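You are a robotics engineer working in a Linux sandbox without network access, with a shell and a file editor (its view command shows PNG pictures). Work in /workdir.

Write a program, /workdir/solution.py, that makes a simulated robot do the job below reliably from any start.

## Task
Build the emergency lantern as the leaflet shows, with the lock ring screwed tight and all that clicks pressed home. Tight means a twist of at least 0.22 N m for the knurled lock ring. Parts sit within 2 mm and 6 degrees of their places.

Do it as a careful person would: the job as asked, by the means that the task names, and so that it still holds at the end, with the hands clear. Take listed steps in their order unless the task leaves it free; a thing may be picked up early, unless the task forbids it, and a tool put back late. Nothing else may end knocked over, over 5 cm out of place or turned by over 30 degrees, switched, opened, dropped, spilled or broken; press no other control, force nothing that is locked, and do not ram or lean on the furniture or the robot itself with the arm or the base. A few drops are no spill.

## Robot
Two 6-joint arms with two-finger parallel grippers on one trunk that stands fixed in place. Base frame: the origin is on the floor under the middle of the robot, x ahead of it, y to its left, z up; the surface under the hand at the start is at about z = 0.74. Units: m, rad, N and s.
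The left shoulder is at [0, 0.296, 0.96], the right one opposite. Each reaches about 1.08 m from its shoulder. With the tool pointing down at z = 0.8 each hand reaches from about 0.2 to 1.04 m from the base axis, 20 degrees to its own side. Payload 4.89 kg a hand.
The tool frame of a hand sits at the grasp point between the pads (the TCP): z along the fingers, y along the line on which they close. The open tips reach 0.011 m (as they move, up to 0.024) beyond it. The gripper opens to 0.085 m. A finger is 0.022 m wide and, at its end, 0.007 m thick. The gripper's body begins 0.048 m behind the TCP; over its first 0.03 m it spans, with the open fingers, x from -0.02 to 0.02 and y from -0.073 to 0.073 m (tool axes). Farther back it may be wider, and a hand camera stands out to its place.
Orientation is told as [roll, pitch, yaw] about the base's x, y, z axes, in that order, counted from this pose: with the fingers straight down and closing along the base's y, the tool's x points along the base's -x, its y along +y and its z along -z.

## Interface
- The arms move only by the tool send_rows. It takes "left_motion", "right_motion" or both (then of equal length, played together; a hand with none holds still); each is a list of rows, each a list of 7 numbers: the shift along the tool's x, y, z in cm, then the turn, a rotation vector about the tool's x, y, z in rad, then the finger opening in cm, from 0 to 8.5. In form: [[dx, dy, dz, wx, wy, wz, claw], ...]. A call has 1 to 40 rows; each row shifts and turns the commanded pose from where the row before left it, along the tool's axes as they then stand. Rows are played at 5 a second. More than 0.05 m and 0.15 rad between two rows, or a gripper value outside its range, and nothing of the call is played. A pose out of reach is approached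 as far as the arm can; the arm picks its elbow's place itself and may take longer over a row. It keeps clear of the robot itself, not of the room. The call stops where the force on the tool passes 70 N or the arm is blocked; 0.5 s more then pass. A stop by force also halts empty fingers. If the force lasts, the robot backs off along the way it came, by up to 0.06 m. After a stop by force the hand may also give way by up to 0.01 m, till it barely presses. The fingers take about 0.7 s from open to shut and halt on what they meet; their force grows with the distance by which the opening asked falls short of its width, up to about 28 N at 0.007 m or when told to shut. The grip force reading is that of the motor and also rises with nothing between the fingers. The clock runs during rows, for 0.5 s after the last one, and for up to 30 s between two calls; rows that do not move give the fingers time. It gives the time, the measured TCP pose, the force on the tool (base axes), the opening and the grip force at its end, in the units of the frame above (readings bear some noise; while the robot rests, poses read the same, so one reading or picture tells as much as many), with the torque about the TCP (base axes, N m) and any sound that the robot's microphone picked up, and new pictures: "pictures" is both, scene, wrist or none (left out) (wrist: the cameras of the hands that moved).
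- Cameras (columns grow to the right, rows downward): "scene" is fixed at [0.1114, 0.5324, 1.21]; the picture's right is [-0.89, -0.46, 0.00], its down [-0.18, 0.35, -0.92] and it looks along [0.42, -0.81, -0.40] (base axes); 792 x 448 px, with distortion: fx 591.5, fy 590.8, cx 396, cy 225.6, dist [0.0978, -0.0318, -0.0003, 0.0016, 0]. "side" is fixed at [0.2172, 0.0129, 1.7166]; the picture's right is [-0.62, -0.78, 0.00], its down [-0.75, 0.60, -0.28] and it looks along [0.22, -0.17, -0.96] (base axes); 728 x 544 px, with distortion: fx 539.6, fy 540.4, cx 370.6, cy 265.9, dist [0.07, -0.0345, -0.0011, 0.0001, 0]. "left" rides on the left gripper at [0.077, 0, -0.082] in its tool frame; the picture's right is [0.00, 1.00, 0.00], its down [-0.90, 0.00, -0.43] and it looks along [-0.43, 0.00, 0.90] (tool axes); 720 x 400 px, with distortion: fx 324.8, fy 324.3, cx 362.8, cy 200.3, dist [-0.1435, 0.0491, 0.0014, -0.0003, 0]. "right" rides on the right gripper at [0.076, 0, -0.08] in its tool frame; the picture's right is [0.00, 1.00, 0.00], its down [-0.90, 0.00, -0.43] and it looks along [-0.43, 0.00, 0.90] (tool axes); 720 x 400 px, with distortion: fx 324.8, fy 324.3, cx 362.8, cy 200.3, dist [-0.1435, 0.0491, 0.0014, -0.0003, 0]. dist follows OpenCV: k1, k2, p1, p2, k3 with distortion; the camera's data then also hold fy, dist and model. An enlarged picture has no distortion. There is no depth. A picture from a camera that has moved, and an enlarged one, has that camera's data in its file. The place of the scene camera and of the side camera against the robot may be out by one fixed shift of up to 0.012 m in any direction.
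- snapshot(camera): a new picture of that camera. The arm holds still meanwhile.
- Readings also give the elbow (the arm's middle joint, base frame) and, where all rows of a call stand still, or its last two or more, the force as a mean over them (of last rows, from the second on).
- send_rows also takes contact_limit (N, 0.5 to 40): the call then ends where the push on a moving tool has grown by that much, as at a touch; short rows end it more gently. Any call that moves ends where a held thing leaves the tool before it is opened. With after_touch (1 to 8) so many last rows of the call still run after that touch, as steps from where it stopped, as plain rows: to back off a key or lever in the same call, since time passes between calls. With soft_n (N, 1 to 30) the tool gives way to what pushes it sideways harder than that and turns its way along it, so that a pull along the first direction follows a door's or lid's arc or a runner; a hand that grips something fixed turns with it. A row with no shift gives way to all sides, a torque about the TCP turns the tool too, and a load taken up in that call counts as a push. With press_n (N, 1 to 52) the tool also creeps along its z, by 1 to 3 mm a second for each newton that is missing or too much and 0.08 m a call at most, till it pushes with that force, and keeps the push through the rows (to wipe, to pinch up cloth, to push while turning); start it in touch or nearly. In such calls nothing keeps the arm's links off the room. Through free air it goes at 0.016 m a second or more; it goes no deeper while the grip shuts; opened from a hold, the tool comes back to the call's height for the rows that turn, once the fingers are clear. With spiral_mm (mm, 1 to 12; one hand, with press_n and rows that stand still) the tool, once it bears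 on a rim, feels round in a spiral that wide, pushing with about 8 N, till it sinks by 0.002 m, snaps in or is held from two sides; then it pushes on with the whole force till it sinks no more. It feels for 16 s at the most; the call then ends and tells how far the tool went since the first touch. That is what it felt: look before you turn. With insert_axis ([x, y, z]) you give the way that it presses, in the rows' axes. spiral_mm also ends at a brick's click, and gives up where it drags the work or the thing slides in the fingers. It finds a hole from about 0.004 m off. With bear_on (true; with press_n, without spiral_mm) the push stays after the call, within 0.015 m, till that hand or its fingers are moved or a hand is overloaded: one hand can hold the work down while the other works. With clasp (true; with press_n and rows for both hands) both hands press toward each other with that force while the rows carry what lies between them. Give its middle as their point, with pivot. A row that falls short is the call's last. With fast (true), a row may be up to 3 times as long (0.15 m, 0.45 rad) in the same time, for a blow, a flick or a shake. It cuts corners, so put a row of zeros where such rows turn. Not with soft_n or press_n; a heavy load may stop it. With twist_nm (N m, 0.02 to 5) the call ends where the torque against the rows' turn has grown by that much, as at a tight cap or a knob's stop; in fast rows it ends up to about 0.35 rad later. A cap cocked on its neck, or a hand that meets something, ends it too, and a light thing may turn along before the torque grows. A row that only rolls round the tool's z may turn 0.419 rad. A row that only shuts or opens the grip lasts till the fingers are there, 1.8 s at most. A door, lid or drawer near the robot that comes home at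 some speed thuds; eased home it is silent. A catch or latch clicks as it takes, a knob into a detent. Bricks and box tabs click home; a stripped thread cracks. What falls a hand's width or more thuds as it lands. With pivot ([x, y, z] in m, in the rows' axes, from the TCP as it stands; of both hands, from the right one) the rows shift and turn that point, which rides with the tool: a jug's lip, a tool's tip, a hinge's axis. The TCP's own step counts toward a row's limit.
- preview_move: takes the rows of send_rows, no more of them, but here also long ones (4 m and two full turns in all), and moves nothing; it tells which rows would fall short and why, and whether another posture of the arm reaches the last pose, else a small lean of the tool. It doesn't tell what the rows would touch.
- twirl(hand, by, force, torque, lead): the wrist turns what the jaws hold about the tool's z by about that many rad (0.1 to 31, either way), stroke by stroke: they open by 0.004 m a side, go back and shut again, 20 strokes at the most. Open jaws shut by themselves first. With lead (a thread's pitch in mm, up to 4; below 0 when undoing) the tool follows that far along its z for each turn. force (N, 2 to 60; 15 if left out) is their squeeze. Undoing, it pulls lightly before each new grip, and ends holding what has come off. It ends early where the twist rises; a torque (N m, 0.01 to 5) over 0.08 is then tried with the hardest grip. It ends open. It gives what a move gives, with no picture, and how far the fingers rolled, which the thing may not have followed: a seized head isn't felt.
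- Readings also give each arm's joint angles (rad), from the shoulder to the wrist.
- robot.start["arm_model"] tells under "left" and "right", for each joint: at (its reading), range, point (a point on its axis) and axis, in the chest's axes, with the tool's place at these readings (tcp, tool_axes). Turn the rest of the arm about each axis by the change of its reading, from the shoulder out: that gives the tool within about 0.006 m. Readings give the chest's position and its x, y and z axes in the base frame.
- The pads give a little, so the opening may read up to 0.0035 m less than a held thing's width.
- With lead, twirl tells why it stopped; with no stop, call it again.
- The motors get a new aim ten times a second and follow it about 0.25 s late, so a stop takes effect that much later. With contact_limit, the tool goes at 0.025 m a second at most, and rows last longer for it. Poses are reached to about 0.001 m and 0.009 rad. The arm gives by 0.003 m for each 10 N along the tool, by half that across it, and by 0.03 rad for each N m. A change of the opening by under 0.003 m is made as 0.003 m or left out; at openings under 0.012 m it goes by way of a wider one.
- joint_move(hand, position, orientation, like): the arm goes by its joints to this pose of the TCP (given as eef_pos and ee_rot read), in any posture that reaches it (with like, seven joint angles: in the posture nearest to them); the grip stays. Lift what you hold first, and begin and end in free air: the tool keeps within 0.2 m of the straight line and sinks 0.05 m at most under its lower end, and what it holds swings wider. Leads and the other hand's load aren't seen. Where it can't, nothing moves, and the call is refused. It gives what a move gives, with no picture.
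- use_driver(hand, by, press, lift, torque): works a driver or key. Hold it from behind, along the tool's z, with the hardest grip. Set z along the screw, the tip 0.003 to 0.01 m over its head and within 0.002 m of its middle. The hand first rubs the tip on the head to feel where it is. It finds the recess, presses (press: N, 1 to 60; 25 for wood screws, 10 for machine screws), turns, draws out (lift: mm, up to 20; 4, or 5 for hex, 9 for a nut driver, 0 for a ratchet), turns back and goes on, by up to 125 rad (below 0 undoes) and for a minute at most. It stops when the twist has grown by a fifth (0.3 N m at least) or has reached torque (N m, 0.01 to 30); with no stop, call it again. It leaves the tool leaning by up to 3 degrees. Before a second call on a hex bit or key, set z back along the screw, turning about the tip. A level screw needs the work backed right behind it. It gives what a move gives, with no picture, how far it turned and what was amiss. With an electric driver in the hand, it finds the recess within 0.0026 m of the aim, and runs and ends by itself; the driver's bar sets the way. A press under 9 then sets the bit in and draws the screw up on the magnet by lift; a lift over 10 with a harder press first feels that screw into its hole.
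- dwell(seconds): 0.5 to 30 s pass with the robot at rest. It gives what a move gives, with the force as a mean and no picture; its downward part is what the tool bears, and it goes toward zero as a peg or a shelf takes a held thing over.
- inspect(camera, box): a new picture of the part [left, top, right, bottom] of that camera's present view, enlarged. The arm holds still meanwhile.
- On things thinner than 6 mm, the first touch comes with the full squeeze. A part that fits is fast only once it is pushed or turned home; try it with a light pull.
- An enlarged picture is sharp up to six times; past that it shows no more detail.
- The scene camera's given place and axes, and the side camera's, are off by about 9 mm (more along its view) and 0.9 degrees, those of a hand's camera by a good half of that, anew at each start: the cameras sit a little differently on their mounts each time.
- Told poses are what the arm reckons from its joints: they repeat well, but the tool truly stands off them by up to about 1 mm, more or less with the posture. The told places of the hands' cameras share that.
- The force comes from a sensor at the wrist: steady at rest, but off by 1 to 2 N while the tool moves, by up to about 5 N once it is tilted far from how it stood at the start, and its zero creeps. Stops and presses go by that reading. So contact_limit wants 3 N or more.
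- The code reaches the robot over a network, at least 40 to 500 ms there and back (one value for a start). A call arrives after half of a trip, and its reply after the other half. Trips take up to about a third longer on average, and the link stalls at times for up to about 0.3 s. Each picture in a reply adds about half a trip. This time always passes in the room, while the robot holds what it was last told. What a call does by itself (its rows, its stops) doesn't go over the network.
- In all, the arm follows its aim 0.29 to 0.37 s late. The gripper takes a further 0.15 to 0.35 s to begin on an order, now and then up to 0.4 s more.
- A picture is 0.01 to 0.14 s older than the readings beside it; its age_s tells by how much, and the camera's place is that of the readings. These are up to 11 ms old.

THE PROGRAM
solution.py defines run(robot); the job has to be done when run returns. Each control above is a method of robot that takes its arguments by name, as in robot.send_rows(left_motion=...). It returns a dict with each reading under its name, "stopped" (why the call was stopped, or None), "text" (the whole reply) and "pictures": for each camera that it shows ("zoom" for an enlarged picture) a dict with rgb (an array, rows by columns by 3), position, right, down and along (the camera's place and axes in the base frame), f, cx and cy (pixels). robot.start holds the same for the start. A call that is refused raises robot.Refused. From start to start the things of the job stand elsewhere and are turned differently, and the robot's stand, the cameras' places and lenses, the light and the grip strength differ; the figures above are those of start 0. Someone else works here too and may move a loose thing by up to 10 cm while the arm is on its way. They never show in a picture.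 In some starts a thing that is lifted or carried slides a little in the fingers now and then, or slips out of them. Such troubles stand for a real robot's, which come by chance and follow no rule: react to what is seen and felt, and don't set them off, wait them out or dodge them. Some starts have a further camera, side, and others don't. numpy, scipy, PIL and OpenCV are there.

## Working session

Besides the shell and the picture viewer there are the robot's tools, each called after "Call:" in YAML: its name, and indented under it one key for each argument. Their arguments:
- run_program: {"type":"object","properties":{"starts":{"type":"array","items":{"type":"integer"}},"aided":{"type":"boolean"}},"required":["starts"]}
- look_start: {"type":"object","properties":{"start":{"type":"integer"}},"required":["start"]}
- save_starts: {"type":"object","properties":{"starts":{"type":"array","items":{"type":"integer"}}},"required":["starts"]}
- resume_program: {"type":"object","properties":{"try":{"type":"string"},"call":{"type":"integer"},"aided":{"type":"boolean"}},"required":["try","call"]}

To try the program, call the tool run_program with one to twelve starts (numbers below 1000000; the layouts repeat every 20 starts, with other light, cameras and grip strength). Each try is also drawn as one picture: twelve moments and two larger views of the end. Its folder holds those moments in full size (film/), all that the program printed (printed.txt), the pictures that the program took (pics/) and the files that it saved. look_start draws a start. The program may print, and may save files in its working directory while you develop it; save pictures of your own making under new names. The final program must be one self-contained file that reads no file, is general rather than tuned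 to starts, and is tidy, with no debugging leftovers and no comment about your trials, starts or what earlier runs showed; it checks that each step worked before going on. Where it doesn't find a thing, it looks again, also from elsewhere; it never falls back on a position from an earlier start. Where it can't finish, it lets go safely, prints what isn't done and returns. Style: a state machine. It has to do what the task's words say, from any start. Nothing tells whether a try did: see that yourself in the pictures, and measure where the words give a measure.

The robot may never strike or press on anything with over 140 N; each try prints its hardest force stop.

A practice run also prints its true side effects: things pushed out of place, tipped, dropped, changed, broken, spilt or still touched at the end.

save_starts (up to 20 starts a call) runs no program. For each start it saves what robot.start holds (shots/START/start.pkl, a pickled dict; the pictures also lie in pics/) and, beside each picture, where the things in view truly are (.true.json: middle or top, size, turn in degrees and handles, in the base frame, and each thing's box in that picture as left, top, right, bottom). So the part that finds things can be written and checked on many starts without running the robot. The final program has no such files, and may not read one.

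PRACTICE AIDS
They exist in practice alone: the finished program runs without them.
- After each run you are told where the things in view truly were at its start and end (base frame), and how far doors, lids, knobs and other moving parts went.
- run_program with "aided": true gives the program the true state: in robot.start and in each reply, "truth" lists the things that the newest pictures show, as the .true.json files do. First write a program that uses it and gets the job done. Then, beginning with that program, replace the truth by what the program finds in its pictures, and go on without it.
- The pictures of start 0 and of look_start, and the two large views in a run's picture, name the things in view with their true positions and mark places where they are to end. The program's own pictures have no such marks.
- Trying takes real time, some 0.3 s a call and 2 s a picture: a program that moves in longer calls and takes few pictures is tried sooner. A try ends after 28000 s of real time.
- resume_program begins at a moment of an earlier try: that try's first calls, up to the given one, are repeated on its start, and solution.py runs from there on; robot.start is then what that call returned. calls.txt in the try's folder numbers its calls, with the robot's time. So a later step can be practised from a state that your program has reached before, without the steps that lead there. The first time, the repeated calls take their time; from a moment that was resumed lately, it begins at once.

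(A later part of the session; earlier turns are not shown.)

```bash
cd /workdir; python3 dev/summ.py runs/026_start34 | cut -c1-240 | head -50; python3 dev/summ.py runs/026_start28 | cut -c1-200 | head -8; python3 dev/summ.py -b runs/026_start{4,26,28,32,33} | cut -c1-200 | head -40
```

```text
##### runs/026_start34 [869] == finish  clock 1807 real 2467 cpu 166 rss 305
32 chassis: L0.83 R:fit L0.82
60 battery: L0.76 R:fit(t14/0) SLID(0.28 0.71 10.9px [0.6 0.  2.6] 0.5) 5N:7.4 10N:1.3 S0.79
93 card: L0.92 L:fit(t15/15) 5N:0.0 10N:-0.1 S0.86
125 relay: L0.78 R:fit(t30/60) 5N:7.6 10N:5.5 4N:5.6 SNAP 22N:0.9 4N:1.0 S0.73 free0.88[0.0, -0.3, 1.2, -0.7, 0.1, -0.2]
164 shell: L0.85 R:fit 5N:3.1 10N:3.1 4N:1.9 SNAP 22N:1.2 4N:1.1 S0.81
203 rocker: L0.72 R:regrip(t45/45)
    ! 219 stopped in row 18 (right hand): the held thing left the tool; the commanded pose is now the measured one
  rocker+
    ! 219 set_down: the rocker is not where it was
  rocker+ FIND L0.16 ERR[-10.0, 1.0, 10.0]
    ! 266 locate: the rocker is not where it was
  rocker+ FIND L0.81 L:shift(t23/22) FIND L0.77 R:regrip(t45/45) SLID(0.08 0.31 11.5px [ 8.   0.  -6.9] 0.6) HERR[-11.0, 0.0, 3.0]1/0 L0.20 ERR[-7.0, 0.0, -7.0]
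    ! 334 locate: the rocker is not where it was
  rocker+ FIND L0.89 R:fit 5N:0.4 10N:0.4 S0.82
374 jack: L0.73 L:fit 5N:0.6 10N:0.6 S0.61
408 deck: L0.79 R:fit o0.13
    ! 417 pick: the deck is not where it was
  deck+ FIND L0.81 R:fit 5N:1.4 10N:1.2 4N:1.8 SNAP 22N:1.2 4N:0.6 S0.74
466 diode: L0.65 R:fit 5N:5.9 10N:5.2 SPIRAL 10N:1.2 o0.33
    ! 501 verify: the deck is not where it was
  diode+ FIND_LANTERN S0.68
516 reflector: L0.69 R:fit(t13/0) 5N:0.5 10N:0.5 S0.74
548 dome: L0.72 R:fit 5N:0.5 10N:0.4 S0.77
580 ring: L0.65 R:fit 5N:5.1 10N:5.1 M0.38 S0.64
683 fuse: L0.84 R:fit SLID(0.14 0.71 6.6px [-0.5  0.   2. ] 0.7) 5N:7.5 10N:4.7 4N:4.9 SNAP 22N:-0.4 4N:0.0 S0.88
725 knob: L0.86 R:fit 5N:7.6 10N:7.2 SPIRAL SNAP-POP 10N:1.3 4N:0.9 22N:0.8 4N:0.9 soft22:-0.3 4N:1.0 26N:0.7 4N:0.8 soft28:-0.3 4N:0.9 34N:0.7 4N:0.9 SNAP soft36:-1.0 4N:-0.3 o0.26
    ! 794 verify: the deck is not where it was
  knob+ FIND_LANTERN 4N:-0.6 S0.79
831 handle: L0.73 R:fit 5N:1.5 10N:1.5 4N:1.3 SNAP 22N:0.1 4N:0.1 S0.62
    ! 870 The lantern is built.
  handle+
##### runs/026_start28 [703] == finish  clock 1457 real 1985 cpu 128 rss 329
32 chassis: L0.79 L:fit L0.72
59 battery: L0.79 R:fit
    ! 76 stopped in row 10 (right hand): the held thing left the tool; the commanded pose is now the measured one
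  battery+
    ! 76 insert: the battery is not where it was
  battery+ FIND L0.74 R:fit(t45/45) SLID(0.57 0.73 11.0px [-2.9  0.   7.3] 6.9) HERR[0.0, 2.0, -6.0]7/0 HERR[1.0, 1.0, -7.0]0/7 5N:2.5 10N:2.5 SPIRAL 10N:-6.2 refit-chassis[-1.5, -1.5, 0.2] S0.85
121 card: L0.96 L:fit(t15/15) HERR[-1.0, 0.0, 2.0]0/3 5N:1.0 10N:1.1 S0.45
##### runs/026_start4 [710] == finish  clock 1550 real 2174 cpu 132 rss 345
    ! 711 The lantern is built.
##### runs/026_start26 [676] == finish  clock 1433 real 1908 cpu 117 rss 309
    ! 71 pick: the battery is not where it was
    ! 677 The lantern is built.
##### runs/026_start28 [703] == finish  clock 1457 real 1985 cpu 128 rss 329
    ! 76 stopped in row 10 (right hand): the held thing left the tool; the commanded pose is now the measured one
    ! 76 insert: the battery is not where it was
    ! 559 stopped in row 2 (right hand): the held thing left the tool; the commanded pose is now the measured one
    ! 704 The lantern is built.
##### runs/026_start32 [677] == finish  clock 1543 real 2169 cpu 125 rss 324
    ! 678 The lantern is built.
##### runs/026_start33 [667] == finish  clock 1366 real 1849 cpu 114 rss 324
    ! 668 The lantern is built.
```

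```bash
cd /workdir; awk -F'[][]' '$2>=76 && $2<=135' runs/026_start28/log.txt | cut -c1-170 | head -60; awk -F'[][]' '$2>=548 && $2<=570' runs/026_start28/log.txt | cut -c1-170 | head -14
```

```text
[76]    >> stopped in row 10 (right hand): the held thing left the tool; the commanded pose is now the measured one
[76] PRINT insert: the battery is not where it was
[76] == recover battery clock 151 real 236 cpu 33 rss 306
[78] == find battery clock 155 real 240 cpu 33 rss 306
[87] find battery 0.65  terr [0 0 1] tilt 90/90 yaw 80/81.0
[87] == locate battery clock 163 real 257 cpu 36 rss 306
[93] locate battery 0.74  terr [0 0 0] tilt 90/90 yaw 80/81.0
[93] == pick battery clock 179 real 275 cpu 37 rss 306
[93] plan right fit cost 2.3 w 52 gap 7/7 tilt 45/45 grip [  0.  -15.2  40.2]
[95] refit battery 0.60 moved [-0.4 0.4 0 0 0 0.7] terr [0 0 0] tilt 90/90 yaw 81/81.0
[95] outline 0.87
[97] reach off [-0.1 -0.4 0.2] [0 0 0.1] F [0 -1 0] w 66.3 
[98] closed off [-0.2 -0.5 0.3] [0 0 0.1] F [0 -1 1] w 52.0 
[99] taken battery 0.00  terr [0 0 0] tilt 90/90 yaw 81/81.0
[102] imprint 0.92 0.92 0.0px [0. 0. 0.] 0.0
[102] grip battery 0.83 moved [-0.1 0 0 0 -0.2 0] terr [0 0 0] tilt 90/90 yaw 81/81.0
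[102] held battery 0.00  terr [0 0 0] tilt 90/90 yaw 81/81.0
[102] == insert battery clock 198 real 303 cpu 38 rss 306
[102] shown [ 38  20 116  21 112  63 167  22  41   6 114   4  23]
[104] refit chassis 0.41 moved [-0.1 -0.8 -0.1 0 0 0] terr [0 -1 0] tilt 0/0 yaw -0/0.0
[104] outline 0.86
[105] imprint 0.57 0.73 11.0px [-2.9  0.   7.3] 6.9
[105] grip battery 0.77 moved [0 0 0 0 0.1 0] terr [0 2 -6] tilt 7/0 yaw 0/0.0
[105] held battery 0.00  terr [0 2 -6] tilt 7/0 yaw 0/0.0
[109] imprint 0.75 0.77 0.7px [-0.  0.  0.] 0.7
[109] held battery 0.00  terr [1 1 -7] tilt 0/7 yaw -0/0.0
[109] aim off [0.4 -0.3 14.0] [0.1 0 -0.1] F [2 1 -2] w 52.0 
[110] push off [0 0 2.5] [0 0 -0.1] F [1 1 -0] w 52.0 TOUCH 5
[111] push off [0 0 2.5] [0 0 -0.1] F [2 1 0] w 52.0 TOUCH 10
[112]    >> stopped in row 2 (right hand): it sank and bears again, or is held from two sides; the commanded pose is now the measured one
[112] spiral off [-0.7 1.1 -6.1] [1.5 0.1 0.6] F [2 1 -1] w 52.0 stopped in row 2 (right hand): it sank and bears again, or is held from two sides; the commanded pose is 
[113] push off [0 0 -6.2] [0.1 0 0] F [1 1 1] w 52.0  10
[115] == fasten battery clock 226 real 340 cpu 40 rss 306
[115] == verify battery clock 226 real 340 cpu 40 rss 306
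[121] refit chassis 0.68 moved [-1.5 -1.5 0.2 0 0 0.2] terr [0 0 1] tilt 0/0 yaw 0/0.0
[121] outline 0.82
[121] seated battery 0.85 moved [0.4 -0.4 -0.1 0.5 -1.0 0] terr [0 0 0] tilt 1/0 yaw 0/0.0
[121] outline 0.88
[121] free battery 1.00 moved [0.4 -0.4 -0.1 0.5 -1.0 0] terr [0 0 0] tilt 1/0 yaw 0/0.0
[121] == locate card clock 238 real 354 cpu 40 rss 306
[128] locate card 0.96  terr [0 0 1] tilt 0/1 yaw -90/-90.0
[128] == pick card clock 258 real 376 cpu 42 rss 306
[128] plan left fit cost 1.5 w 2 gap 7/4 tilt 15/15 grip [ 4.   0.  63.5]
[130] refit card 0.74 moved [0 -0.3 0 0 0 0] terr [0 0 1] tilt 0/1 yaw -90/-90.0
[130] outline 0.90
[132] reach off [0.6 -0.1 0.5] [0 -0.1 -0.1] F [0 0 0] w 16.0 
[133] closed off [0.6 -0.1 0.6] [0 -0.1 -0.1] F [0 0 0] w 1.7 
[134] taken card 0.00  terr [1 0 1] tilt 0/0 yaw -90/-90.0
[548] refit deck 0.56 moved [-0.2 0 0.5 0 0 0.8] terr [0 0 4] tilt 0/0 yaw 1/1.0
[548] outline 0.63
[548] seated ring 0.57 moved [-0.1 0.1 -0.2 0.1 0.2 0.2] terr [0 0 0] tilt 0/0 yaw -74/-61.0
[548] outline 0.86
[548] free ring 0.72 moved [-0.1 0.1 -0.2 0.1 0.2 0.2] terr [0 0 0] tilt 0/0 yaw -74/-61.0
[548] == locate fuse clock 1141 real 1553 cpu 102 rss 306
[554] locate fuse 0.84  terr [0 -1 0] tilt 90/90 yaw -156/-67.0
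[554] == pick fuse clock 1158 real 1571 cpu 106 rss 324
[554] plan right shift cost 4.6 w 42 gap 2/4 tilt 15/15 grip [21.5 -0.9  5.8]
[556] refit fuse 0.59 moved [0.2 0.7 0 0 0 0.2] terr [0 0 0] tilt 90/90 yaw -156/-67.0
[556] outline 0.88
[558] reach off [0.2 0 0] [0 0.3 0.3] F [-1 -1 1] w 47.3 
[559]    >> stopped in row 2 (right hand): the held thing left the tool; the commanded pose is now the measured one
[559] closed off [-0.1 0.1 0.9] [0 0.1 0.4] F [0 0 3] w 23.1 stopped in row 2 (right hand): the held thing left the tool; the commanded pose is now the measured one
```

```bash
cd /workdir; awk -F'[][]' '$2>=408 && $2<=516 || $2>=725 && $2<=831' runs/026_start34/log.txt | grep -v 'imprint\|outline\|shown' | cut -c1-150 | head -100
```

```text
[408] refit shell 0.77 moved [0.1 -0.1 0.5 0 0 0] terr [0 0 0] tilt 0/0 yaw -0/0.0
[408] seated jack 0.61 moved [-0.3 -0.1 0.1 -0.1 0.1 0.1] terr [0 0 0] tilt 0/0 yaw -0/0.0
[408] free jack 0.76 moved [-0.3 -0.1 0.1 -0.1 0.1 0.1] terr [0 0 0] tilt 0/0 yaw -0/0.0
[408] == locate deck clock 838 real 1052 cpu 104 rss 305
[415] locate deck 0.79  terr [0 0 3] tilt 0/0 yaw -95/-95.0
[415] == pick deck clock 860 real 1073 cpu 107 rss 305
[415] plan right fit cost 1.0 w 14 gap 7/7 tilt 0/0 grip [-43.4  -0.   42.7]
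[417] refit deck 0.02 moved [0.3 0.4 0 0 0 0.2] terr [-11 -45 3] tilt 0/0 yaw -94/-94.0
[417] PRINT pick: the deck is not where it was
[417] == recover deck clock 864 real 1078 cpu 107 rss 305
[417] == find deck clock 864 real 1078 cpu 107 rss 305
[426] find deck 0.72  terr [1 0 3] tilt 1/0 yaw -94/-94.0
[426] == locate deck clock 873 real 1093 cpu 110 rss 305
[432] locate deck 0.81  terr [1 0 3] tilt 0/0 yaw -94/-94.0
[432] == pick deck clock 892 real 1111 cpu 112 rss 305
[432] plan right fit cost 1.0 w 14 gap 7/7 tilt 0/0 grip [-43.4   0.   42.7]
[434] refit deck 0.78 moved [0.2 -0.4 0 0 0 -0.2] terr [1 -1 3] tilt 0/0 yaw -94/-94.0
[436] reach off [0.4 -0.1 0.8] [0 0 0] F [0 0 1] w 28.0 
[437] closed off [0.4 -0.1 0.9] [0 0 0] F [0 0 1] w 14.0 
[438] taken deck 0.00  terr [1 0 3] tilt 0/0 yaw -94/-94.0
[441] grip deck 0.97 moved [-0.2 0 -0.1 0.1 -0.1 0] terr [0 0 3] tilt 0/0 yaw -94/-94.0
[441] held deck 0.00  terr [0 0 3] tilt 0/0 yaw -94/-94.0
[441] == insert deck clock 909 real 1135 cpu 114 rss 305
[443] refit shell 0.83 moved [0.8 -0.2 0.3 0 0 0] terr [1 0 0] tilt 0/0 yaw -0/0.0
[444] held deck 0.00  terr [1 0 3] tilt 0/0 yaw -0/0.0
[447] held deck 0.00  terr [1 0 3] tilt 0/0 yaw -0/0.0
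[447] aim off [0.4 -0.3 9.3] [-0.1 -0.1 0.1] F [0 0 0] w 14.0 
[448] push off [0 0 1.4] [-0.2 -0.3 0] F [0 0 2] w 14.0 TOUCH 5
[449] push off [0 0 1.2] [0.2 0 0] F [0 -1 3] w 14.0 TOUCH 10
[451] == fasten deck clock 927 real 1163 cpu 116 rss 305
[454] push off [0 0 1.8] [0 0.1 0.2] F [0 0 1] w 36.1 TOUCH 4
[455]    >> heard: snap
[455] push off [0 0 1.2] [0 0 0.1] F [0 1 2] w 31.6 TOUCH 22
[459] push off [0 0 0.6] [0 0.1 -0.1] F [0 -1 1] w 36.4 TOUCH 4
[460] == verify deck clock 944 real 1183 cpu 116 rss 305
[466] refit shell 0.35 moved [-0.5 -0.9 -0.9 0 0 -0.1] terr [1 -1 0] tilt 0/0 yaw -0/0.0
[466] seated deck 0.74 moved [0.1 0.3 0.9 -0.2 -0.1 0] terr [1 0 3] tilt 0/0 yaw -0/0.0
[466] free deck 0.89 moved [0.1 0.3 0.9 -0.2 -0.1 0] terr [1 0 3] tilt 0/0 yaw -0/0.0
[466] == locate diode clock 953 real 1193 cpu 117 rss 305
[473] locate diode 0.65  terr [0 0 0] tilt 0/0 yaw -179/-95.0
[473] == pick diode clock 976 real 1210 cpu 118 rss 305
[473] plan right fit cost 1.6 w 34 gap 7/7 tilt 0/0 grip [ 0.   0.  34.7]
[475] refit diode 0.79 moved [0.5 -0.4 0 0 0 0] terr [1 0 0] tilt 0/0 yaw -179/-95.0
[478] reach off [0.4 -0.1 0.3] [0 -0.1 0] F [1 -1 0] w 48.4 
[479] closed off [0.4 -0.1 0.5] [-0.1 0 0] F [0 -0 1] w 33.6 
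[480] taken diode 0.00  terr [0 0 1] tilt 0/0 yaw -179/-95.0
[483] grip diode 0.85 moved [-0.2 0 -0.1 0 -0.1 0] terr [0 -1 1] tilt 0/0 yaw -179/-95.0
[483] held diode 0.00  terr [0 -1 1] tilt 0/0 yaw -179/-95.0
[483] == insert diode clock 996 real 1227 cpu 119 rss 305
[485] refit deck 0.56 moved [0.6 0.8 0.8 0 0 0.2] terr [1 0 3] tilt 0/0 yaw -0/0.0
[486] held diode 0.00  terr [1 0 1] tilt 0/0 yaw -121/-37.0
[489] held diode 0.00  terr [0 0 1] tilt 0/0 yaw -120/-36.0
[489] aim off [0.1 -0.2 12.8] [0 0 0] F [0 0 0] w 33.6 
[490] push off [0 0 5.9] [0 0 0] F [0 0 1] w 33.6 TOUCH 5
[491] push off [0 0 5.2] [0 0.1 0] F [0 -0 -1] w 33.6 TOUCH 10
[492] spiral off [-3.1 -2.0 1.0] [0.5 0.2 0.3] F [-8 2 9] w 33.6 
[493] push off [0 0 1.2] [0 0.2 0] F [-4 1 2] w 33.6 TOUCH 10
[495] == fasten diode clock 1032 real 1281 cpu 121 rss 305
[495] == verify diode clock 1032 real 1281 cpu 121 rss 305
[501] refit deck 0.19 moved [-0.4 -0.6 0.1 0 0 -1.3] terr [4 1 3] tilt 0/0 yaw -2/-4.0
[501] PRINT verify: the deck is not where it was
[501] == recover diode clock 1041 real 1292 cpu 121 rss 305
[501] == find_lantern diode clock 1041 real 1292 cpu 121 rss 305
[510] lantern shell 0.21  terr [0 0 3] tilt 1/0 yaw -4/-4.0
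[510] refit shell 0.80 moved [-0.1 0.3 0.2 0 0 -0.2] terr [-1 0 1] tilt 0/0 yaw -4/-4.0
[510] == fasten diode clock 1052 real 1309 cpu 124 rss 305
[510] == verify diode clock 1052 real 1309 cpu 124 rss 305
[516] refit deck 0.68 moved [0.6 -0.2 0.3 0 0 0.1] terr [0 0 3] tilt 0/0 yaw -4/-4.0
[516] seated diode 0.68 moved [0.4 0.1 0.2 0 -0.1 0] terr [0 0 1] tilt 0/0 yaw -124/-36.0
[516] free diode 0.83 moved [0.4 0.1 0.2 0 -0.1 0] terr [0 0 1] tilt 0/0 yaw -124/-36.0
[516] == locate reflector clock 1064 real 1322 cpu 124 rss 305
[725] refit deck 0.50 moved [0 -0.2 0.3 0 0 0.2] terr [0 0 3] tilt 0/0 yaw -4/-4.0
[725] seated fuse 0.88 moved [0.3 0.6 -0.2 0 0.7 0.1] terr [0 0 1] tilt 1/0 yaw -4/-4.0
[725] free fuse 1.03 moved [0.3 0.6 -0.2 0 0.7 0.1] terr [0 0 1] tilt 1/0 yaw -4/-4.0
[725] == locate knob clock 1526 real 2039 cpu 149 rss 305
[731] locate knob 0.86  terr [1 -1 1] tilt 0/0 yaw -166/63.0
[731] == pick knob clock 1544 real 2059 cpu 150 rss 305
[731] plan right fit cost 2.3 w 18 gap 7/4 tilt 0/0 grip [ 0. -0. 33.]
[733] refit knob 0.77 moved [0.2 -0.1 0 0 0 -0.1] terr [1 -1 1] tilt 0/0 yaw -166/63.0
[735] reach off [0.1 -0.2 0.2] [-0.1 -0.1 0.1] F [0 1 1] w 32.5 
[736] closed off [0.1 -0.2 0.2] [-0.1 -0.1 0.1] F [0 1 1] w 17.9 
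[737] taken knob 0.00  terr [0 -1 1] tilt 0/0 yaw -166/63.0
[740] grip knob 1.05 moved [-0.1 0 0 0 0 0] terr [0 -1 1] tilt 0/0 yaw -166/63.0
[740] held knob 0.00  terr [0 -1 1] tilt 0/0 yaw -166/63.0
[740] == insert knob clock 1560 real 2079 cpu 151 rss 305
[742] refit deck 0.67 moved [0.3 -0.2 -0.4 0 0 -0.2] terr [0 -1 3] tilt 0/0 yaw -4/-4.0
[743] held knob 0.00  terr [1 0 1] tilt 0/0 yaw -94/135.0
[748] held knob 0.00  terr [1 0 1] tilt 0/0 yaw -94/135.0
[748] aim off [0.6 -0.4 12.6] [0.3 0 -0.2] F [0 0 1] w 17.9 
[749] push off [0 0 7.6] [0.2 0 -0.1] F [0 0 1] w 17.9 TOUCH 5
[750] push off [0 0 7.2] [0 0.1 -0.1] F [-1 -1 -1] w 17.9 TOUCH 10
[751] spiral off [1.8 -0.6 1.4] [-0.1 -0.2 0.6] F [0 -4 8] w 17.9 
[752]    >> heard: snap, pop
[752] push off [0 0 1.3] [0 0 0] F [0 -1 1] w 17.9 TOUCH 10
[754] == fasten knob clock 1600 real 2166 cpu 153 rss 305
[757] push off [0 0 0.9] [-0.1 0.1 0] F [0 0 2] w 0.0 TOUCH 4
[758] push off [0 0 0.8] [-0.1 0.1 0] F [-1 0 4] w 0.0 TOUCH 22
[761] push off [0 0 0.9] [0.1 0 0] F [-0 0 1] w 0.0 TOUCH 4
[762] soft off [1.7 0.3 -0.3] [0.3 -0.1 0.1] F [-2 1 23] w 0.0  22
[766] push off [0 0 1.0] [0 0.1 0] F [0 0 1] w 0.0 TOUCH 4
```

```bash
cd /workdir; for d in runs/023_start* runs/026_start*; do python3 dev/summ.py $d | grep -E '^[0-9]+ knob' | cut -c1-260; done; echo; for d in runs/026_start*; do python3 dev/summ.py $d | grep -E '^[0-9]+ (diode|relay|fuse|card|handle)' | cut -c1-200; done | sort -k2,2; awk -F'[][]' '$2>=762 && $2<=831' runs/026_start34/log.txt | grep -v 'imprint\|outline\|shown' | cut -c1-130 | head -30
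```

```text
588 knob: L0.81 R:regrip(t15/15) L0.86 R:fit refit-deck[-1.3, -1.3, -0.8] 5N:2.3 10N:2.2 4N:1.4 SNAP 24N:0.3 24N:0.3 S0.81
569 knob: L0.03 ERR[-15.0, -74.0, 1.0]
568 knob: L0.82 R:fit 5N:2.5 10N:2.5 4N:2.0 SNAP-POP 24N:0.6 SNAP 24N:0.6 S0.78
687 knob: L0.77 R:fit 5N:1.5 10N:1.5 4N:1.2 SNAP 24N:-0.3 24N:-0.4 S0.78
652 knob: L0.86 R:fit 5N:3.0 10N:2.9 4N:2.4 SNAP 24N:1.0 24N:1.0 o0.52 S0.79 free0.80[0.0, 0.3, 1.8, -0.3, 0.1, -2.9]
573 knob: L0.72 R:regrip(t15/15) L0.84 R:fit 5N:1.3 10N:1.3 4N:1.0 SNAP-POP 22N:-0.2 SNAP 4N:-0.4 S0.78
620 knob: L0.86 R:fit 5N:1.4 10N:1.4 4N:0.8 SNAP-POP 22N:-0.4 SNAP 4N:-0.3 S0.76
597 knob: L0.74 R:fit 5N:7.1 10N:1.7 4N:1.0 SNAP 22N:-0.3 4N:0.0 S0.78
584 knob: L0.82 R:fit 5N:1.4 10N:1.4 4N:1.2 SNAP 22N:-0.2 4N:-0.1 S0.78
725 knob: L0.86 R:fit 5N:7.6 10N:7.2 SPIRAL SNAP-POP 10N:1.3 4N:0.9 22N:0.8 4N:0.9 soft22:-0.3 4N:1.0 26N:0.7 4N:0.8 soft28:-0.3 4N:0.9 34N:0.7 4N:0.9 SNAP soft36:-1.0 4N:-0.3 o0.26
598 knob: L0.75 R:shift FIND L0.83 R:fit 5N:1.3 10N:1.3 4N:0.7 SNAP-POP 22N:-0.4 SNAP 4N:-0.5 S0.78

111 card: L0.93 L:fit(t15/15) 5N:0.4 10N:0.4 S0.81
121 card: L0.96 L:fit(t15/15) HERR[-1.0, 0.0, 2.0]0/3 5N:1.0 10N:1.1 S0.45
91 card: L0.87 R:fit(t15/15) 5N:0.4 10N:0.4 S0.79
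91 card: L0.89 L:fit(t15/15) 5N:0.3 10N:0.3 S0.26
91 card: L0.91 L:fit(t15/15) 5N:0.1 10N:0.3 S0.45
92 card: L0.91 L:fit(t15/15) 5N:0.1 10N:0.1 S0.56
93 card: L0.92 L:fit(t15/15)
93 card: L0.92 L:fit(t15/15) 5N:0.0 10N:-0.1 S0.86
309 diode: L0.67 R:fit 5N:1.9 10N:1.9 S0.70
315 diode: L0.59 R:fit 5N:1.9 10N:1.9 S0.60
334 diode: L0.61 R:regrip(t13/30) L0.64 R:fit
334 diode: L0.65 L:fit(t16/0) 5N:1.4 10N:1.4 S0.67
335 diode: L0.63 R:fit(t15/0) 5N:6.5 10N:1.8 S0.66
344 diode: L0.68 R:fit 5N:5.4 10N:0.9 S0.66
466 diode: L0.65 R:fit 5N:5.9 10N:5.2 SPIRAL 10N:1.2 o0.33
508 fuse: L0.75 R:shift(t15/15) HERR[0.0, 3.0, -1.0]90/90 HERR[-3.0, 0.0, 0.0]90/89 FIND L0.79 R:regrip L0.84 R:fit(t45/45) 5N:7.9 10N:4.1 4N:4.5 SNAP 22N:-0.9 4N:-0.7 refit-deck[1.3, 0.5, 0.2] S0.83
514 fuse: L0.90 R:shift(t23/23) HERR[3.0, -3.0, 0.0]90/91 HERR[2.0, 4.0, 1.0]90/91 FIND L0.61 R:fit(t60/30) 5N:7.7 10N:3.7 4N:3.6 SNAP 22N:-0.9 4N:-0.9 S0.84
531 fuse: L0.84 R:fit(t45/45) 5N:8.0 10N:3.7 4N:3.8 SNAP 22N:-0.7 4N:-0.8 S0.83
533 fuse: L0.80 R:regrip(t10/15) L0.80 R:fit(t60/30) 5N:6.9 10N:4.1 4N:4.7 SNAP 22N:-0.6 4N:-0.4 S0.85
548 fuse: L0.84 R:shift(t15/15)
683 fuse: L0.84 R:fit SLID(0.14 0.71 6.6px [-0.5  0.   2. ] 0.7) 5N:7.5 10N:4.7 4N:4.9 SNAP 22N:-0.4 4N:0.0 S0.88
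627 handle: L0.73 R:fit 5N:1.5 10N:1.4 4N:1.6 SNAP 22N:0.6 4N:0.6 S0.67
637 handle: L0.71 R:fit 5N:1.1 10N:1.1 4N:1.4 SNAP 22N:0.3 4N:0.0 S0.64
638 handle: L0.66 R:fit 5N:1.5 10N:1.4 4N:1.5 SNAP 22N:0.4 4N:0.3 S0.61
662 handle: L0.70 R:fit 5N:2.3 10N:2.1 4N:1.4 SNAP 22N:0.1 4N:0.1 S0.67
669 handle: L0.66 R:fit 5N:1.9 10N:1.9 4N:1.4 SNAP 22N:0.2 4N:0.0 S0.64
831 handle: L0.73 R:fit 5N:1.5 10N:1.5 4N:1.3 SNAP 22N:0.1 4N:0.1 S0.62
122 relay: L0.78 R:fit(t30/60) HERR[-1.0, -1.0, -2.0]0/1 5N:7.2 10N:5.2 4N:6.3 SNAP 22N:1.6 4N:1.4 S0.57 free0.72[0.0, 0.5, 1.3, 0.4, 0.3, 0.5]
123 relay: L0.75 R:regrip(t2/15) L0.81 R:fit(t45/45) 5N:9.1 10N:4.9 4N:6.1 SNAP 22N:1.3 4N:1.1 S0.62 free0.77[0.0, -0.4, 1.3, -0.7, 0.2, -0.4]
123 relay: L0.76 L:fit(t45/45) 5N:8.2 10N:4.8 4N:5.2 SNAP 22N:0.6 4N:0.5 S0.64 free0.79[0.1, -0.5, 1.2, -0.2, 0.0, 0.3]
125 relay: L0.64 R:regrip(t5/15) L0.72 R:fit(t45/45) 5N:11.0 10N:5.6 4N:6.2 SNAP 22N:1.1 4N:1.4 S0.57 free0.72[-0.1, 0.1, 1.2, -0.1, 0.3, 0.5]
125 relay: L0.78 R:fit(t30/60) 5N:7.6 10N:5.5 4N:5.6 SNAP 22N:0.9 4N:1.0 S0.73 free0.88[0.0, -0.3, 1.2, -0.7, 0.1, -0.2]
142 relay: L0.71 R:fit(t44/30) 5N:7.3 10N:5.6 4N:5.9 SNAP 22N:1.0 4N:1.2 S0.59 free0.74[0.0, -0.2, 1.4, -0.8, 0.2, -0.6]
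153 relay: L0.71 L:regrip(t16/0) L0.80 L:fit(t45/45) 5N:8.6 10N:5.0 4N:5.4 22N:4.5 4N:4.7 SNAP soft22:0.6 4N:1.0 S0.62 free0.77[0.1, -0.4, 1.1, -0.3, -0.1, 0.4]
155 relay: L0.70 R:fit(t54/45) 5N:7.0 10N:5.3 4N:5.6 SNAP 22N:0.6 4N:0.3 S0.61 free0.76[0.0, 0.2, 1.1, -0.5, 0.1, -0.5]
[762] soft off [1.7 0.3 -0.3] [0.3 -0.1 0.1] F [-2 1 23] w 0.0  22
[766] push off [0 0 1.0] [0 0.1 0] F [0 0 1] w 0.0 TOUCH 4
[767] push off [0 0 0.7] [0.1 -0.2 0] F [-2 0 4] w 0.0 TOUCH 26
[770] push off [0 0 0.8] [0.1 0 0] F [0 0 2] w 0.0 TOUCH 4
[771] soft off [0.7 0.4 -0.3] [0.1 -0.6 0] F [-1 -1 27] w 0.0  28
[776] push off [0 0 0.9] [0 0.2 0] F [0 0 2] w 0.0 TOUCH 4
[777] push off [0 0 0.7] [0.1 -0.1 0] F [-1 0 4] w 0.0 TOUCH 34
[781] push off [0 0 0.9] [0.1 0 0] F [0 0 2] w 0.0 TOUCH 4
[782]    >> heard: snap
[782] soft off [0.3 0.4 -1.0] [0 0.1 0.1] F [0 0 36] w 0.0  36
[787] push off [0 0 -0.3] [0 0 -0.2] F [0 0 1] w 0.0 TOUCH 4
[788] == verify knob clock 1662 real 2298 cpu 153 rss 305
[794] refit deck 0.06 moved [0.3 0.3 0 0 0 0.5] terr [-3 16 3] tilt 0/0 yaw -4/13.0
[794] PRINT verify: the deck is not where it was
[794] == recover knob clock 1674 real 2313 cpu 154 rss 305
[794] == find_lantern knob clock 1674 real 2313 cpu 154 rss 305
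[803] lantern shell 0.19  terr [1 1 4] tilt 3/0 yaw 13/13.0
[812] lantern shell 0.14  terr [0 -1 2] tilt 1/0 yaw 13/13.0
[821] lantern shell 0.45  terr [0 1 0] tilt 1/0 yaw -166/13.0
[821] refit shell 0.66 moved [-0.5 -0.7 0.3 0 0 -0.3] terr [0 0 1] tilt 0/0 yaw 13/13.0
[821] == fasten knob clock 1710 real 2358 cpu 159 rss 305
[824] push off [0 0 -0.6] [0.1 -0.1 -0.1] F [0 1 1] w 0.0 TOUCH 4
[825] == verify knob clock 1721 real 2369 cpu 159 rss 305
[831] refit deck 0.62 moved [-0.3 -0.1 -0.2 0 0 -0.2] terr [0 0 3] tilt 0/0 yaw 13/13.0
[831] seated knob 0.79 moved [0.1 -0.1 -0.2 -0.2 -0.3 0] terr [0 -1 0] tilt 0/0 yaw -77/136.0
[831] free knob 0.94 moved [0.1 -0.1 -0.2 -0.2 -0.3 0] terr [0 -1 0] tilt 0/0 yaw -77/136.0
[831] == locate handle clock 1735 real 2381 cpu 160 rss 305
```

```bash
cd /workdir; for d in runs/026_start*; do echo $d; grep -h -A2 imprint $d/log.txt | awk '/imprint/{split($5,a,"px"); if (a[1]>=1.5 || $3<0.5) {p=1; printf "%s ", $0} else p=0} /held|grip/{if(p){print; p=0}}' | cut -c1-170; done; cat dev/show.py | head -40
```

```text
runs/026_start23
[110] imprint 0.69 0.70 13.1px [-1.3  0.  -2.7] 0.0 [110] held card 0.00  terr [0 0 0] tilt 0/0 yaw -0/0.0
[246] imprint 0.35 0.35 0.5px [ 0.5  0.  -0.6] 0.0 [246] held rocker 0.00  terr [1 0 1] tilt 0/0 yaw 0/0.0
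[249] imprint 0.35 0.35 0.4px [-0.2  0.   0.4] -0.7 [249] held rocker 0.00  terr [1 0 1] tilt 0/0 yaw 0/0.0
[401] imprint 0.32 0.34 3.0px [-0.6  0.   0. ] 2.8 [401] held diode 0.00  terr [0 -1 0] tilt 149/149 yaw 171/66.0
runs/026_start26
[246] imprint 0.38 0.38 0.3px [ 0.2  0.  -0.3] 0.5 [246] held rocker 0.00  terr [0 0 1] tilt 0/0 yaw -0/0.0
[250] imprint 0.34 0.34 1.1px [ 0.1  0.  -0.5] -0.2 [250] held rocker 0.00  terr [0 0 0] tilt 0/0 yaw -0/-1.0
[385] imprint 0.45 0.45 0.0px [0. 0. 0.] 0.0 [385] held reflector 0.00  terr [0 0 1] tilt 0/0 yaw -135/127.0
[388] imprint 0.46 0.46 0.0px [0. 0. 0.] 0.0 [388] held reflector 0.00  terr [0 0 1] tilt 0/0 yaw -135/127.0
[417] imprint 0.34 0.34 0.2px [ 0.1  0.  -0.1] 0.0 [417] held dome 0.00  terr [1 0 0] tilt 0/0 yaw -150/-73.0
[420] imprint 0.37 0.37 0.9px [0.1 0.  0.1] 0.0 [420] held dome 0.00  terr [0 -1 1] tilt 0/0 yaw -150/-74.0
[554] imprint 0.45 0.49 1.1px [-1.1  0.   1.6] 2.5 [554] held fuse 0.00  terr [0 0 0] tilt 0/0 yaw 178/178.0
[591] imprint 0.46 0.46 0.0px [0. 0. 0.] 0.0 [591] grip knob 0.99 moved [-0.3 0 -0.1 0 -0.1 0] terr [0 0 1] tilt 0/0 yaw 176/55.0
[593] imprint 0.35 0.35 0.3px [-0.1  0.   0.1] 0.0 [593] held knob 0.00  terr [0 0 1] tilt 0/0 yaw -105/134.0
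[619] imprint 0.10 0.13 12.7px [-1.   0.  -0.9] 0.0 [619] held knob 0.00  terr [0 0 1] tilt 0/0 yaw -92/133.0
runs/026_start28
[105] imprint 0.57 0.73 11.0px [-2.9  0.   7.3] 6.9 [105] grip battery 0.77 moved [0 0 0 0 0.1 0] terr [0 2 -6] tilt 7/0 yaw 0/0.0
[145] imprint 0.55 0.56 3.9px [ 1.1  0.  -0.3] 0.0 [145] held card 0.00  terr [-1 0 2] tilt 0/3 yaw 0/0.0
[174] imprint 0.48 0.50 0.9px [-0.1  0.  -0.1] 0.8 [174] held relay 0.00  terr [0 -1 0] tilt 0/1 yaw -180/-180.0
[217] imprint 0.42 0.71 3.4px [0.2 0.  2.4] 0.0 [217] grip shell 0.94 moved [0 0 0 -0.1 0 0] terr [0 0 0] tilt 0/0 yaw 0/0.0
[256] imprint 0.47 0.49 0.7px [ 0.2  0.  -0.4] 0.9 [256] held rocker 0.00  terr [0 0 0] tilt 0/1 yaw 0/0.0
[261] imprint 0.44 0.46 1.3px [-0.3  0.   0.2] -0.7 [261] held rocker 0.00  terr [0 -1 0] tilt 0/1 yaw -0/0.0
[395] imprint 0.34 0.34 0.0px [0. 0. 0.] 0.0 [395] held reflector 0.00  terr [1 0 1] tilt 0/0 yaw -120/-49.0
[398] imprint 0.32 0.32 0.0px [0. 0. 0.] 0.0 [398] held reflector 0.00  terr [1 0 1] tilt 0/0 yaw -120/-49.0
[427] imprint 0.37 0.37 0.9px [0.1 0.  0.1] 0.0 [427] held dome 0.00  terr [0 0 1] tilt 0/0 yaw -150/-74.0
[430] imprint 0.40 0.40 1.3px [0.2 0.  0.1] 0.5 [430] held dome 0.00  terr [0 -1 1] tilt 0/0 yaw -150/-74.0
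[598] imprint 0.49 0.51 0.5px [ 0.1  0.  -0.1] -0.9 [598] held fuse 0.00  terr [0 0 0] tilt 0/1 yaw -179/-179.0
[601] imprint 0.46 0.46 0.0px [0. 0. 0.] 0.0 [601] held fuse 0.00  terr [0 0 0] tilt 0/0 yaw -179/-179.0
[644] imprint 0.21 0.21 0.6px [-0.   0.   0.1] -0.7 [644] held knob 0.00  terr [1 0 1] tilt 0/0 yaw -149/21.0
runs/026_start31
[139] imprint 0.60 0.60 2.5px [-0.5  0.  -0.1] 0.0 [139] held card 0.00  terr [-1 1 1] tilt 0/0 yaw -0/0.0
[143] imprint 0.54 0.56 8.5px [ 1.9  0.  -6.3] -4.9 [143] held card 0.00  terr [-1 0 1] tilt 0/0 yaw -0/0.0
[170] imprint 0.41 0.41 1.5px [0.2 0.  0.1] -0.2 [170] held relay 0.00  terr [0 -1 1] tilt 90/90 yaw -45/135.0
runs/026_start32
[225] imprint 0.45 0.45 0.3px [ 0.2  0.  -0.5] 0.0 [225] held rocker 0.00  terr [0 -1 0] tilt 0/0 yaw -0/0.0
[256] imprint 0.47 0.47 0.0px [0. 0. 0.] 0.0 [256] held jack 0.00  terr [-1 -1 1] tilt 0/1 yaw -0/0.0
[364] imprint 0.39 0.39 0.2px [0. 0. 0.] -0.2 [364] held reflector 0.00  terr [-1 0 1] tilt 0/0 yaw 165/-115.0
[367] imprint 0.39 0.39 0.5px [ 0.   0.  -0.1] 0.0 [367] held reflector 0.00  terr [0 0 1] tilt 0/0 yaw 165/-116.0
[395] imprint 0.38 0.38 0.5px [0.1 0.  0. ] -0.2 [395] held dome 0.00  terr [0 0 0] tilt 0/0 yaw -165/-75.0
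[398] imprint 0.40 0.40 0.5px [0.1 0.  0. ] -0.2 [398] held dome 0.00  terr [0 0 0] tilt 0/0 yaw -165/-75.0
[619] imprint -0.01 0.09 126.8px [-11.7   0.   -7.4] -7.7 [619] held knob 0.00  terr [0 0 0] tilt 0/0 yaw -165/-88.0
runs/026_start33
[142] imprint 0.60 0.60 1.9px [-0.5  0.   0.7] 5.4 [142] held relay 0.00  terr [0 1 0] tilt 0/0 yaw 0/0.0
[145] imprint 0.64 0.64 1.9px [-0.5  0.   0.7] 5.4 [145] held relay 0.00  terr [0 1 0] tilt 0/0 yaw 0/0.0
[223] imprint 0.49 0.49 0.0px [0. 0. 0.] 0.0 [223] held rocker 0.00  terr [0 0 0] tilt 0/0 yaw -0/0.0
[252] imprint 0.48 0.48 0.0px [0. 0. 0.] 0.0 [252] held jack 0.00  terr [1 -1 0] tilt 0/1 yaw 0/0.0
[362] imprint 0.41 0.40 0.2px [ 0.1  0.  -0.1] 0.0 [362] held reflector 0.00  terr [0 0 1] tilt 0/0 yaw 180/-96.0
[365] imprint 0.44 0.44 0.0px [0. 0. 0.] 0.0 [365] held reflector 0.00  terr [0 0 1] tilt 0/0 yaw 180/-96.0
[394] imprint 0.31 0.31 0.3px [ 0.2  0.  -0.2] 0.0 [394] held dome 0.00  terr [1 -1 1] tilt 0/0 yaw -135/-66.0
[397] imprint 0.33 0.33 0.3px [ 0.2  0.  -0.2] 0.0 [397] held dome 0.00  terr [0 -1 0] tilt 0/0 yaw -135/-66.0
[608] imprint 0.09 0.11 80.7px [-4.9  0.  -8.5] 0.0 [608] held knob 0.00  terr [1 0 1] tilt 0/1 yaw -151/11.0
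[646] imprint 0.52 0.56 2.5px [0. 0. 0.] -3.4 [646] held handle 0.00  terr [0 0 0] tilt 0/0 yaw -1/-1.0
runs/026_start34
[78] imprint 0.28 0.71 10.9px [0.6 0.  2.6] 0.5 [78] grip battery 0.83 moved [-0.1 -0.1 0 0.1 0.3 -0.1] terr [0 -1 1] tilt 1/0 yaw -0/0.0
[112] imprint 0.62 0.64 1.5px [ 2.  0. -4.] 0.5 [112] held card 0.00  terr [1 0 0] tilt 0/1 yaw -0/0.0
[323] imprint 0.08 0.31 11.5px [ 8.   0.  -6.9] 0.6 [323] grip rocker 0.40 moved [0 0.2 0 0 0 0] terr [-11 0 3] tilt 1/0 yaw 90/90.0
[361] imprint 0.46 0.46 1.1px [0.1 0.  0.1] 0.0 [361] held rocker 0.00  terr [0 0 1] tilt 0/1 yaw -0/0.0
[364] imprint 0.46 0.46 0.7px [-0.1  0.  -0. ] -0.5 [364] held rocker 0.00  terr [1 0 1] tilt 0/0 yaw -0/0.0
[535] imprint 0.35 0.35 0.0px [0. 0. 0.] 0.0 [535] held reflector 0.00  terr [1 0 1] tilt 0/1 yaw -94/69.0
[538] imprint 0.33 0.33 0.0px [0. 0. 0.] 0.0 [538] held reflector 0.00  terr [1 0 0] tilt 0/1 yaw -94/69.0
[567] imprint 0.38 0.39 0.4px [ 0.2  0.  -0.1] -0.2 [567] held dome 0.00  terr [0 -1 1] tilt 0/0 yaw -139/-155.0
[570] imprint 0.37 0.37 0.4px [ 0.2  0.  -0.1] -0.2 [570] held dome 0.00  terr [1 -1 1] tilt 0/0 yaw -139/-155.0
[703] imprint 0.14 0.71 6.6px [-0.5  0.   2. ] 0.7 [703] grip fuse 0.71 moved [-0.1 -0.1 0 0 -0.1 0] terr [1 0 1] tilt 1/0 yaw -4/-4.0
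[743] imprint 0.47 0.47 0.3px [-0.2  0.   0.4] 0.2 [743] held knob 0.00  terr [1 0 1] tilt 0/0 yaw -94/135.0
[748] imprint 0.03 0.06 111.4px [-7.4  0.  -9.6] -4.1 [748] held knob 0.00  terr [1 0 1] tilt 0/0 yaw -94/135.0
runs/026_start4
[79] imprint 0.51 0.58 3.8px [0.8 0.  0.2] -1.7 [79] held battery 0.00  terr [-1 1 0] tilt 0/1 yaw 0/0.0
[82] imprint 0.48 0.61 1.3px [ 0.7  0.  -0.6] -0.3 [82] held battery 0.00  terr [-1 0 0] tilt 0/1 yaw 0/0.0
[284] imprint 0.45 0.45 0.5px [ 0.2  0.  -0.2] -0.2 [284] held jack 0.00  terr [0 0 1] tilt 0/1 yaw 0/0.0
[385] imprint 0.37 0.37 0.2px [0. 0. 0.] -0.2 [385] held reflector 0.00  terr [-1 0 1] tilt 0/0 yaw -165/-77.0
[388] imprint 0.40 0.40 0.2px [0. 0. 0.] -0.2 [388] held reflector 0.00  terr [0 0 0] tilt 0/0 yaw -166/-77.0
[417] imprint 0.42 0.42 0.2px [-0.1  0.   0.1] 0.0 [417] held dome 0.00  terr [0 0 1] tilt 0/0 yaw -150/42.0
[420] imprint 0.43 0.43 0.6px [-0.1  0.   0.2] 0.5 [420] held dome 0.00  terr [0 0 0] tilt 0/0 yaw -151/41.0
[575] imprint 0.49 0.50 0.5px [-0.5  0.   0.6] 0.0 [575] held fuse 0.00  terr [0 0 0] tilt 0/0 yaw 0/-180.0
[578] imprint 0.45 0.45 0.5px [-0.5  0.   0.6] 0.0 [578] held fuse 0.00  terr [0 0 0] tilt 0/0 yaw 0/-180.0
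[650] imprint 0.02 0.08 109.1px [ -5.3   0.  -11.8] -2.3 [650] held knob 0.00  terr [-1 0 1] tilt 0/1 yaw -180/-20.0
"""show.py out.png files... : overlays of logged fits (red = fitted), cropped round the part"""
exec(open('/workdir/dev/lib.py').read())
def load(f):
    d=pickle.load(open(f,'rb')); V=[]
    for e in d['views']:
        c=Camera(); c.mount,c.grey=e['mount'],e['grey']; V.append(View(cv2.imdecode(e['jpg'],1),e['f'],e['c'],e['tool'],e['width'],c,[(PARTS[n].mesh,T) for n,T in e.get('held',[])]))
    b=Bench(); b.poses=d['poses']; b.boards=d['boards']
    return d,V,b
if __name__=='__main__':
    ims=[];names=[]; opt=dict(a.split('=') for a in sys.argv[2:] if '=' in a)
    for f in [a for a in sys.argv[2:] if '=' not in a]:
        d,V,b=load(f)
        for v in V[:int(opt.get('n',9))]:
            im=draw(v,[] if 'raw' in opt else [(PARTS[d['name']].mesh,d[opt.get('T','T')])],[*v.hand,*([] if '_grip_' in f else b.things(d['name']))],gamma=float(opt.get('g',.7)))
            c=int(opt.get('crop',110)); ims.append(im[:,c:720-c]); names.append(os.path.basename(f)[:-4])
    montage(ims,sys.argv[1],int(opt.get('cols',3)),float(opt.get('sc',.8)),names)
```

```bash
cd /workdir; R=runs/026_start; python3 dev/show.py /tmp/a.png ${R}28/v0099_taken* ${R}28/v0102_grip* ${R}28/v0109_held* ${R}28/v0134_taken* ${R}28/v0140_held* ${R}28/v0145_held* ${R}34/v0317_taken* ${R}34/v0320_grip* ${R}34/v0323_grip* ${R}34/v0737_taken* ${R}34/v0743_held* ${R}34/v0748_held* cols=3 sc=0.85 2>&1 | tail -3; ls ${R}28 | grep card; ls ${R}34 | grep 'v03[12].*rocker'
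```

```text
    d=pickle.load(open(f,'rb')); V=[]
                  ~~~~^^^^^^^^
FileNotFoundError: [Errno 2] No such file or directory: 'runs/026_start34/v0317_taken*'
v0128_locate_card.pkl
v0130_refit_card.pkl
v0134_taken_card.pkl
v0137_grip_card.pkl
v0140_held_card.pkl
v0145_held_card.pkl
v0155_seated_card.pkl
v0312_locate_rocker.pkl
v0314_refit_rocker.pkl
v0318_taken_rocker.pkl
v0321_grip_rocker.pkl
v0323_grip_rocker.pkl
```

```bash
cd /workdir; R=runs/026_start; python3 dev/show.py /tmp/a.png ${R}28/v0099_taken* ${R}28/v0102_grip* ${R}28/v0109_held* ${R}28/v0137_grip* ${R}28/v0140_held* ${R}28/v0145_held* ${R}34/v0318_taken* ${R}34/v0321_grip* ${R}34/v0323_grip* ${R}34/v0737_taken* ${R}34/v0743_held* ${R}34/v0748_held* cols=3 sc=0.85 2>&1 | tail -3
```

```text
(no output)
```

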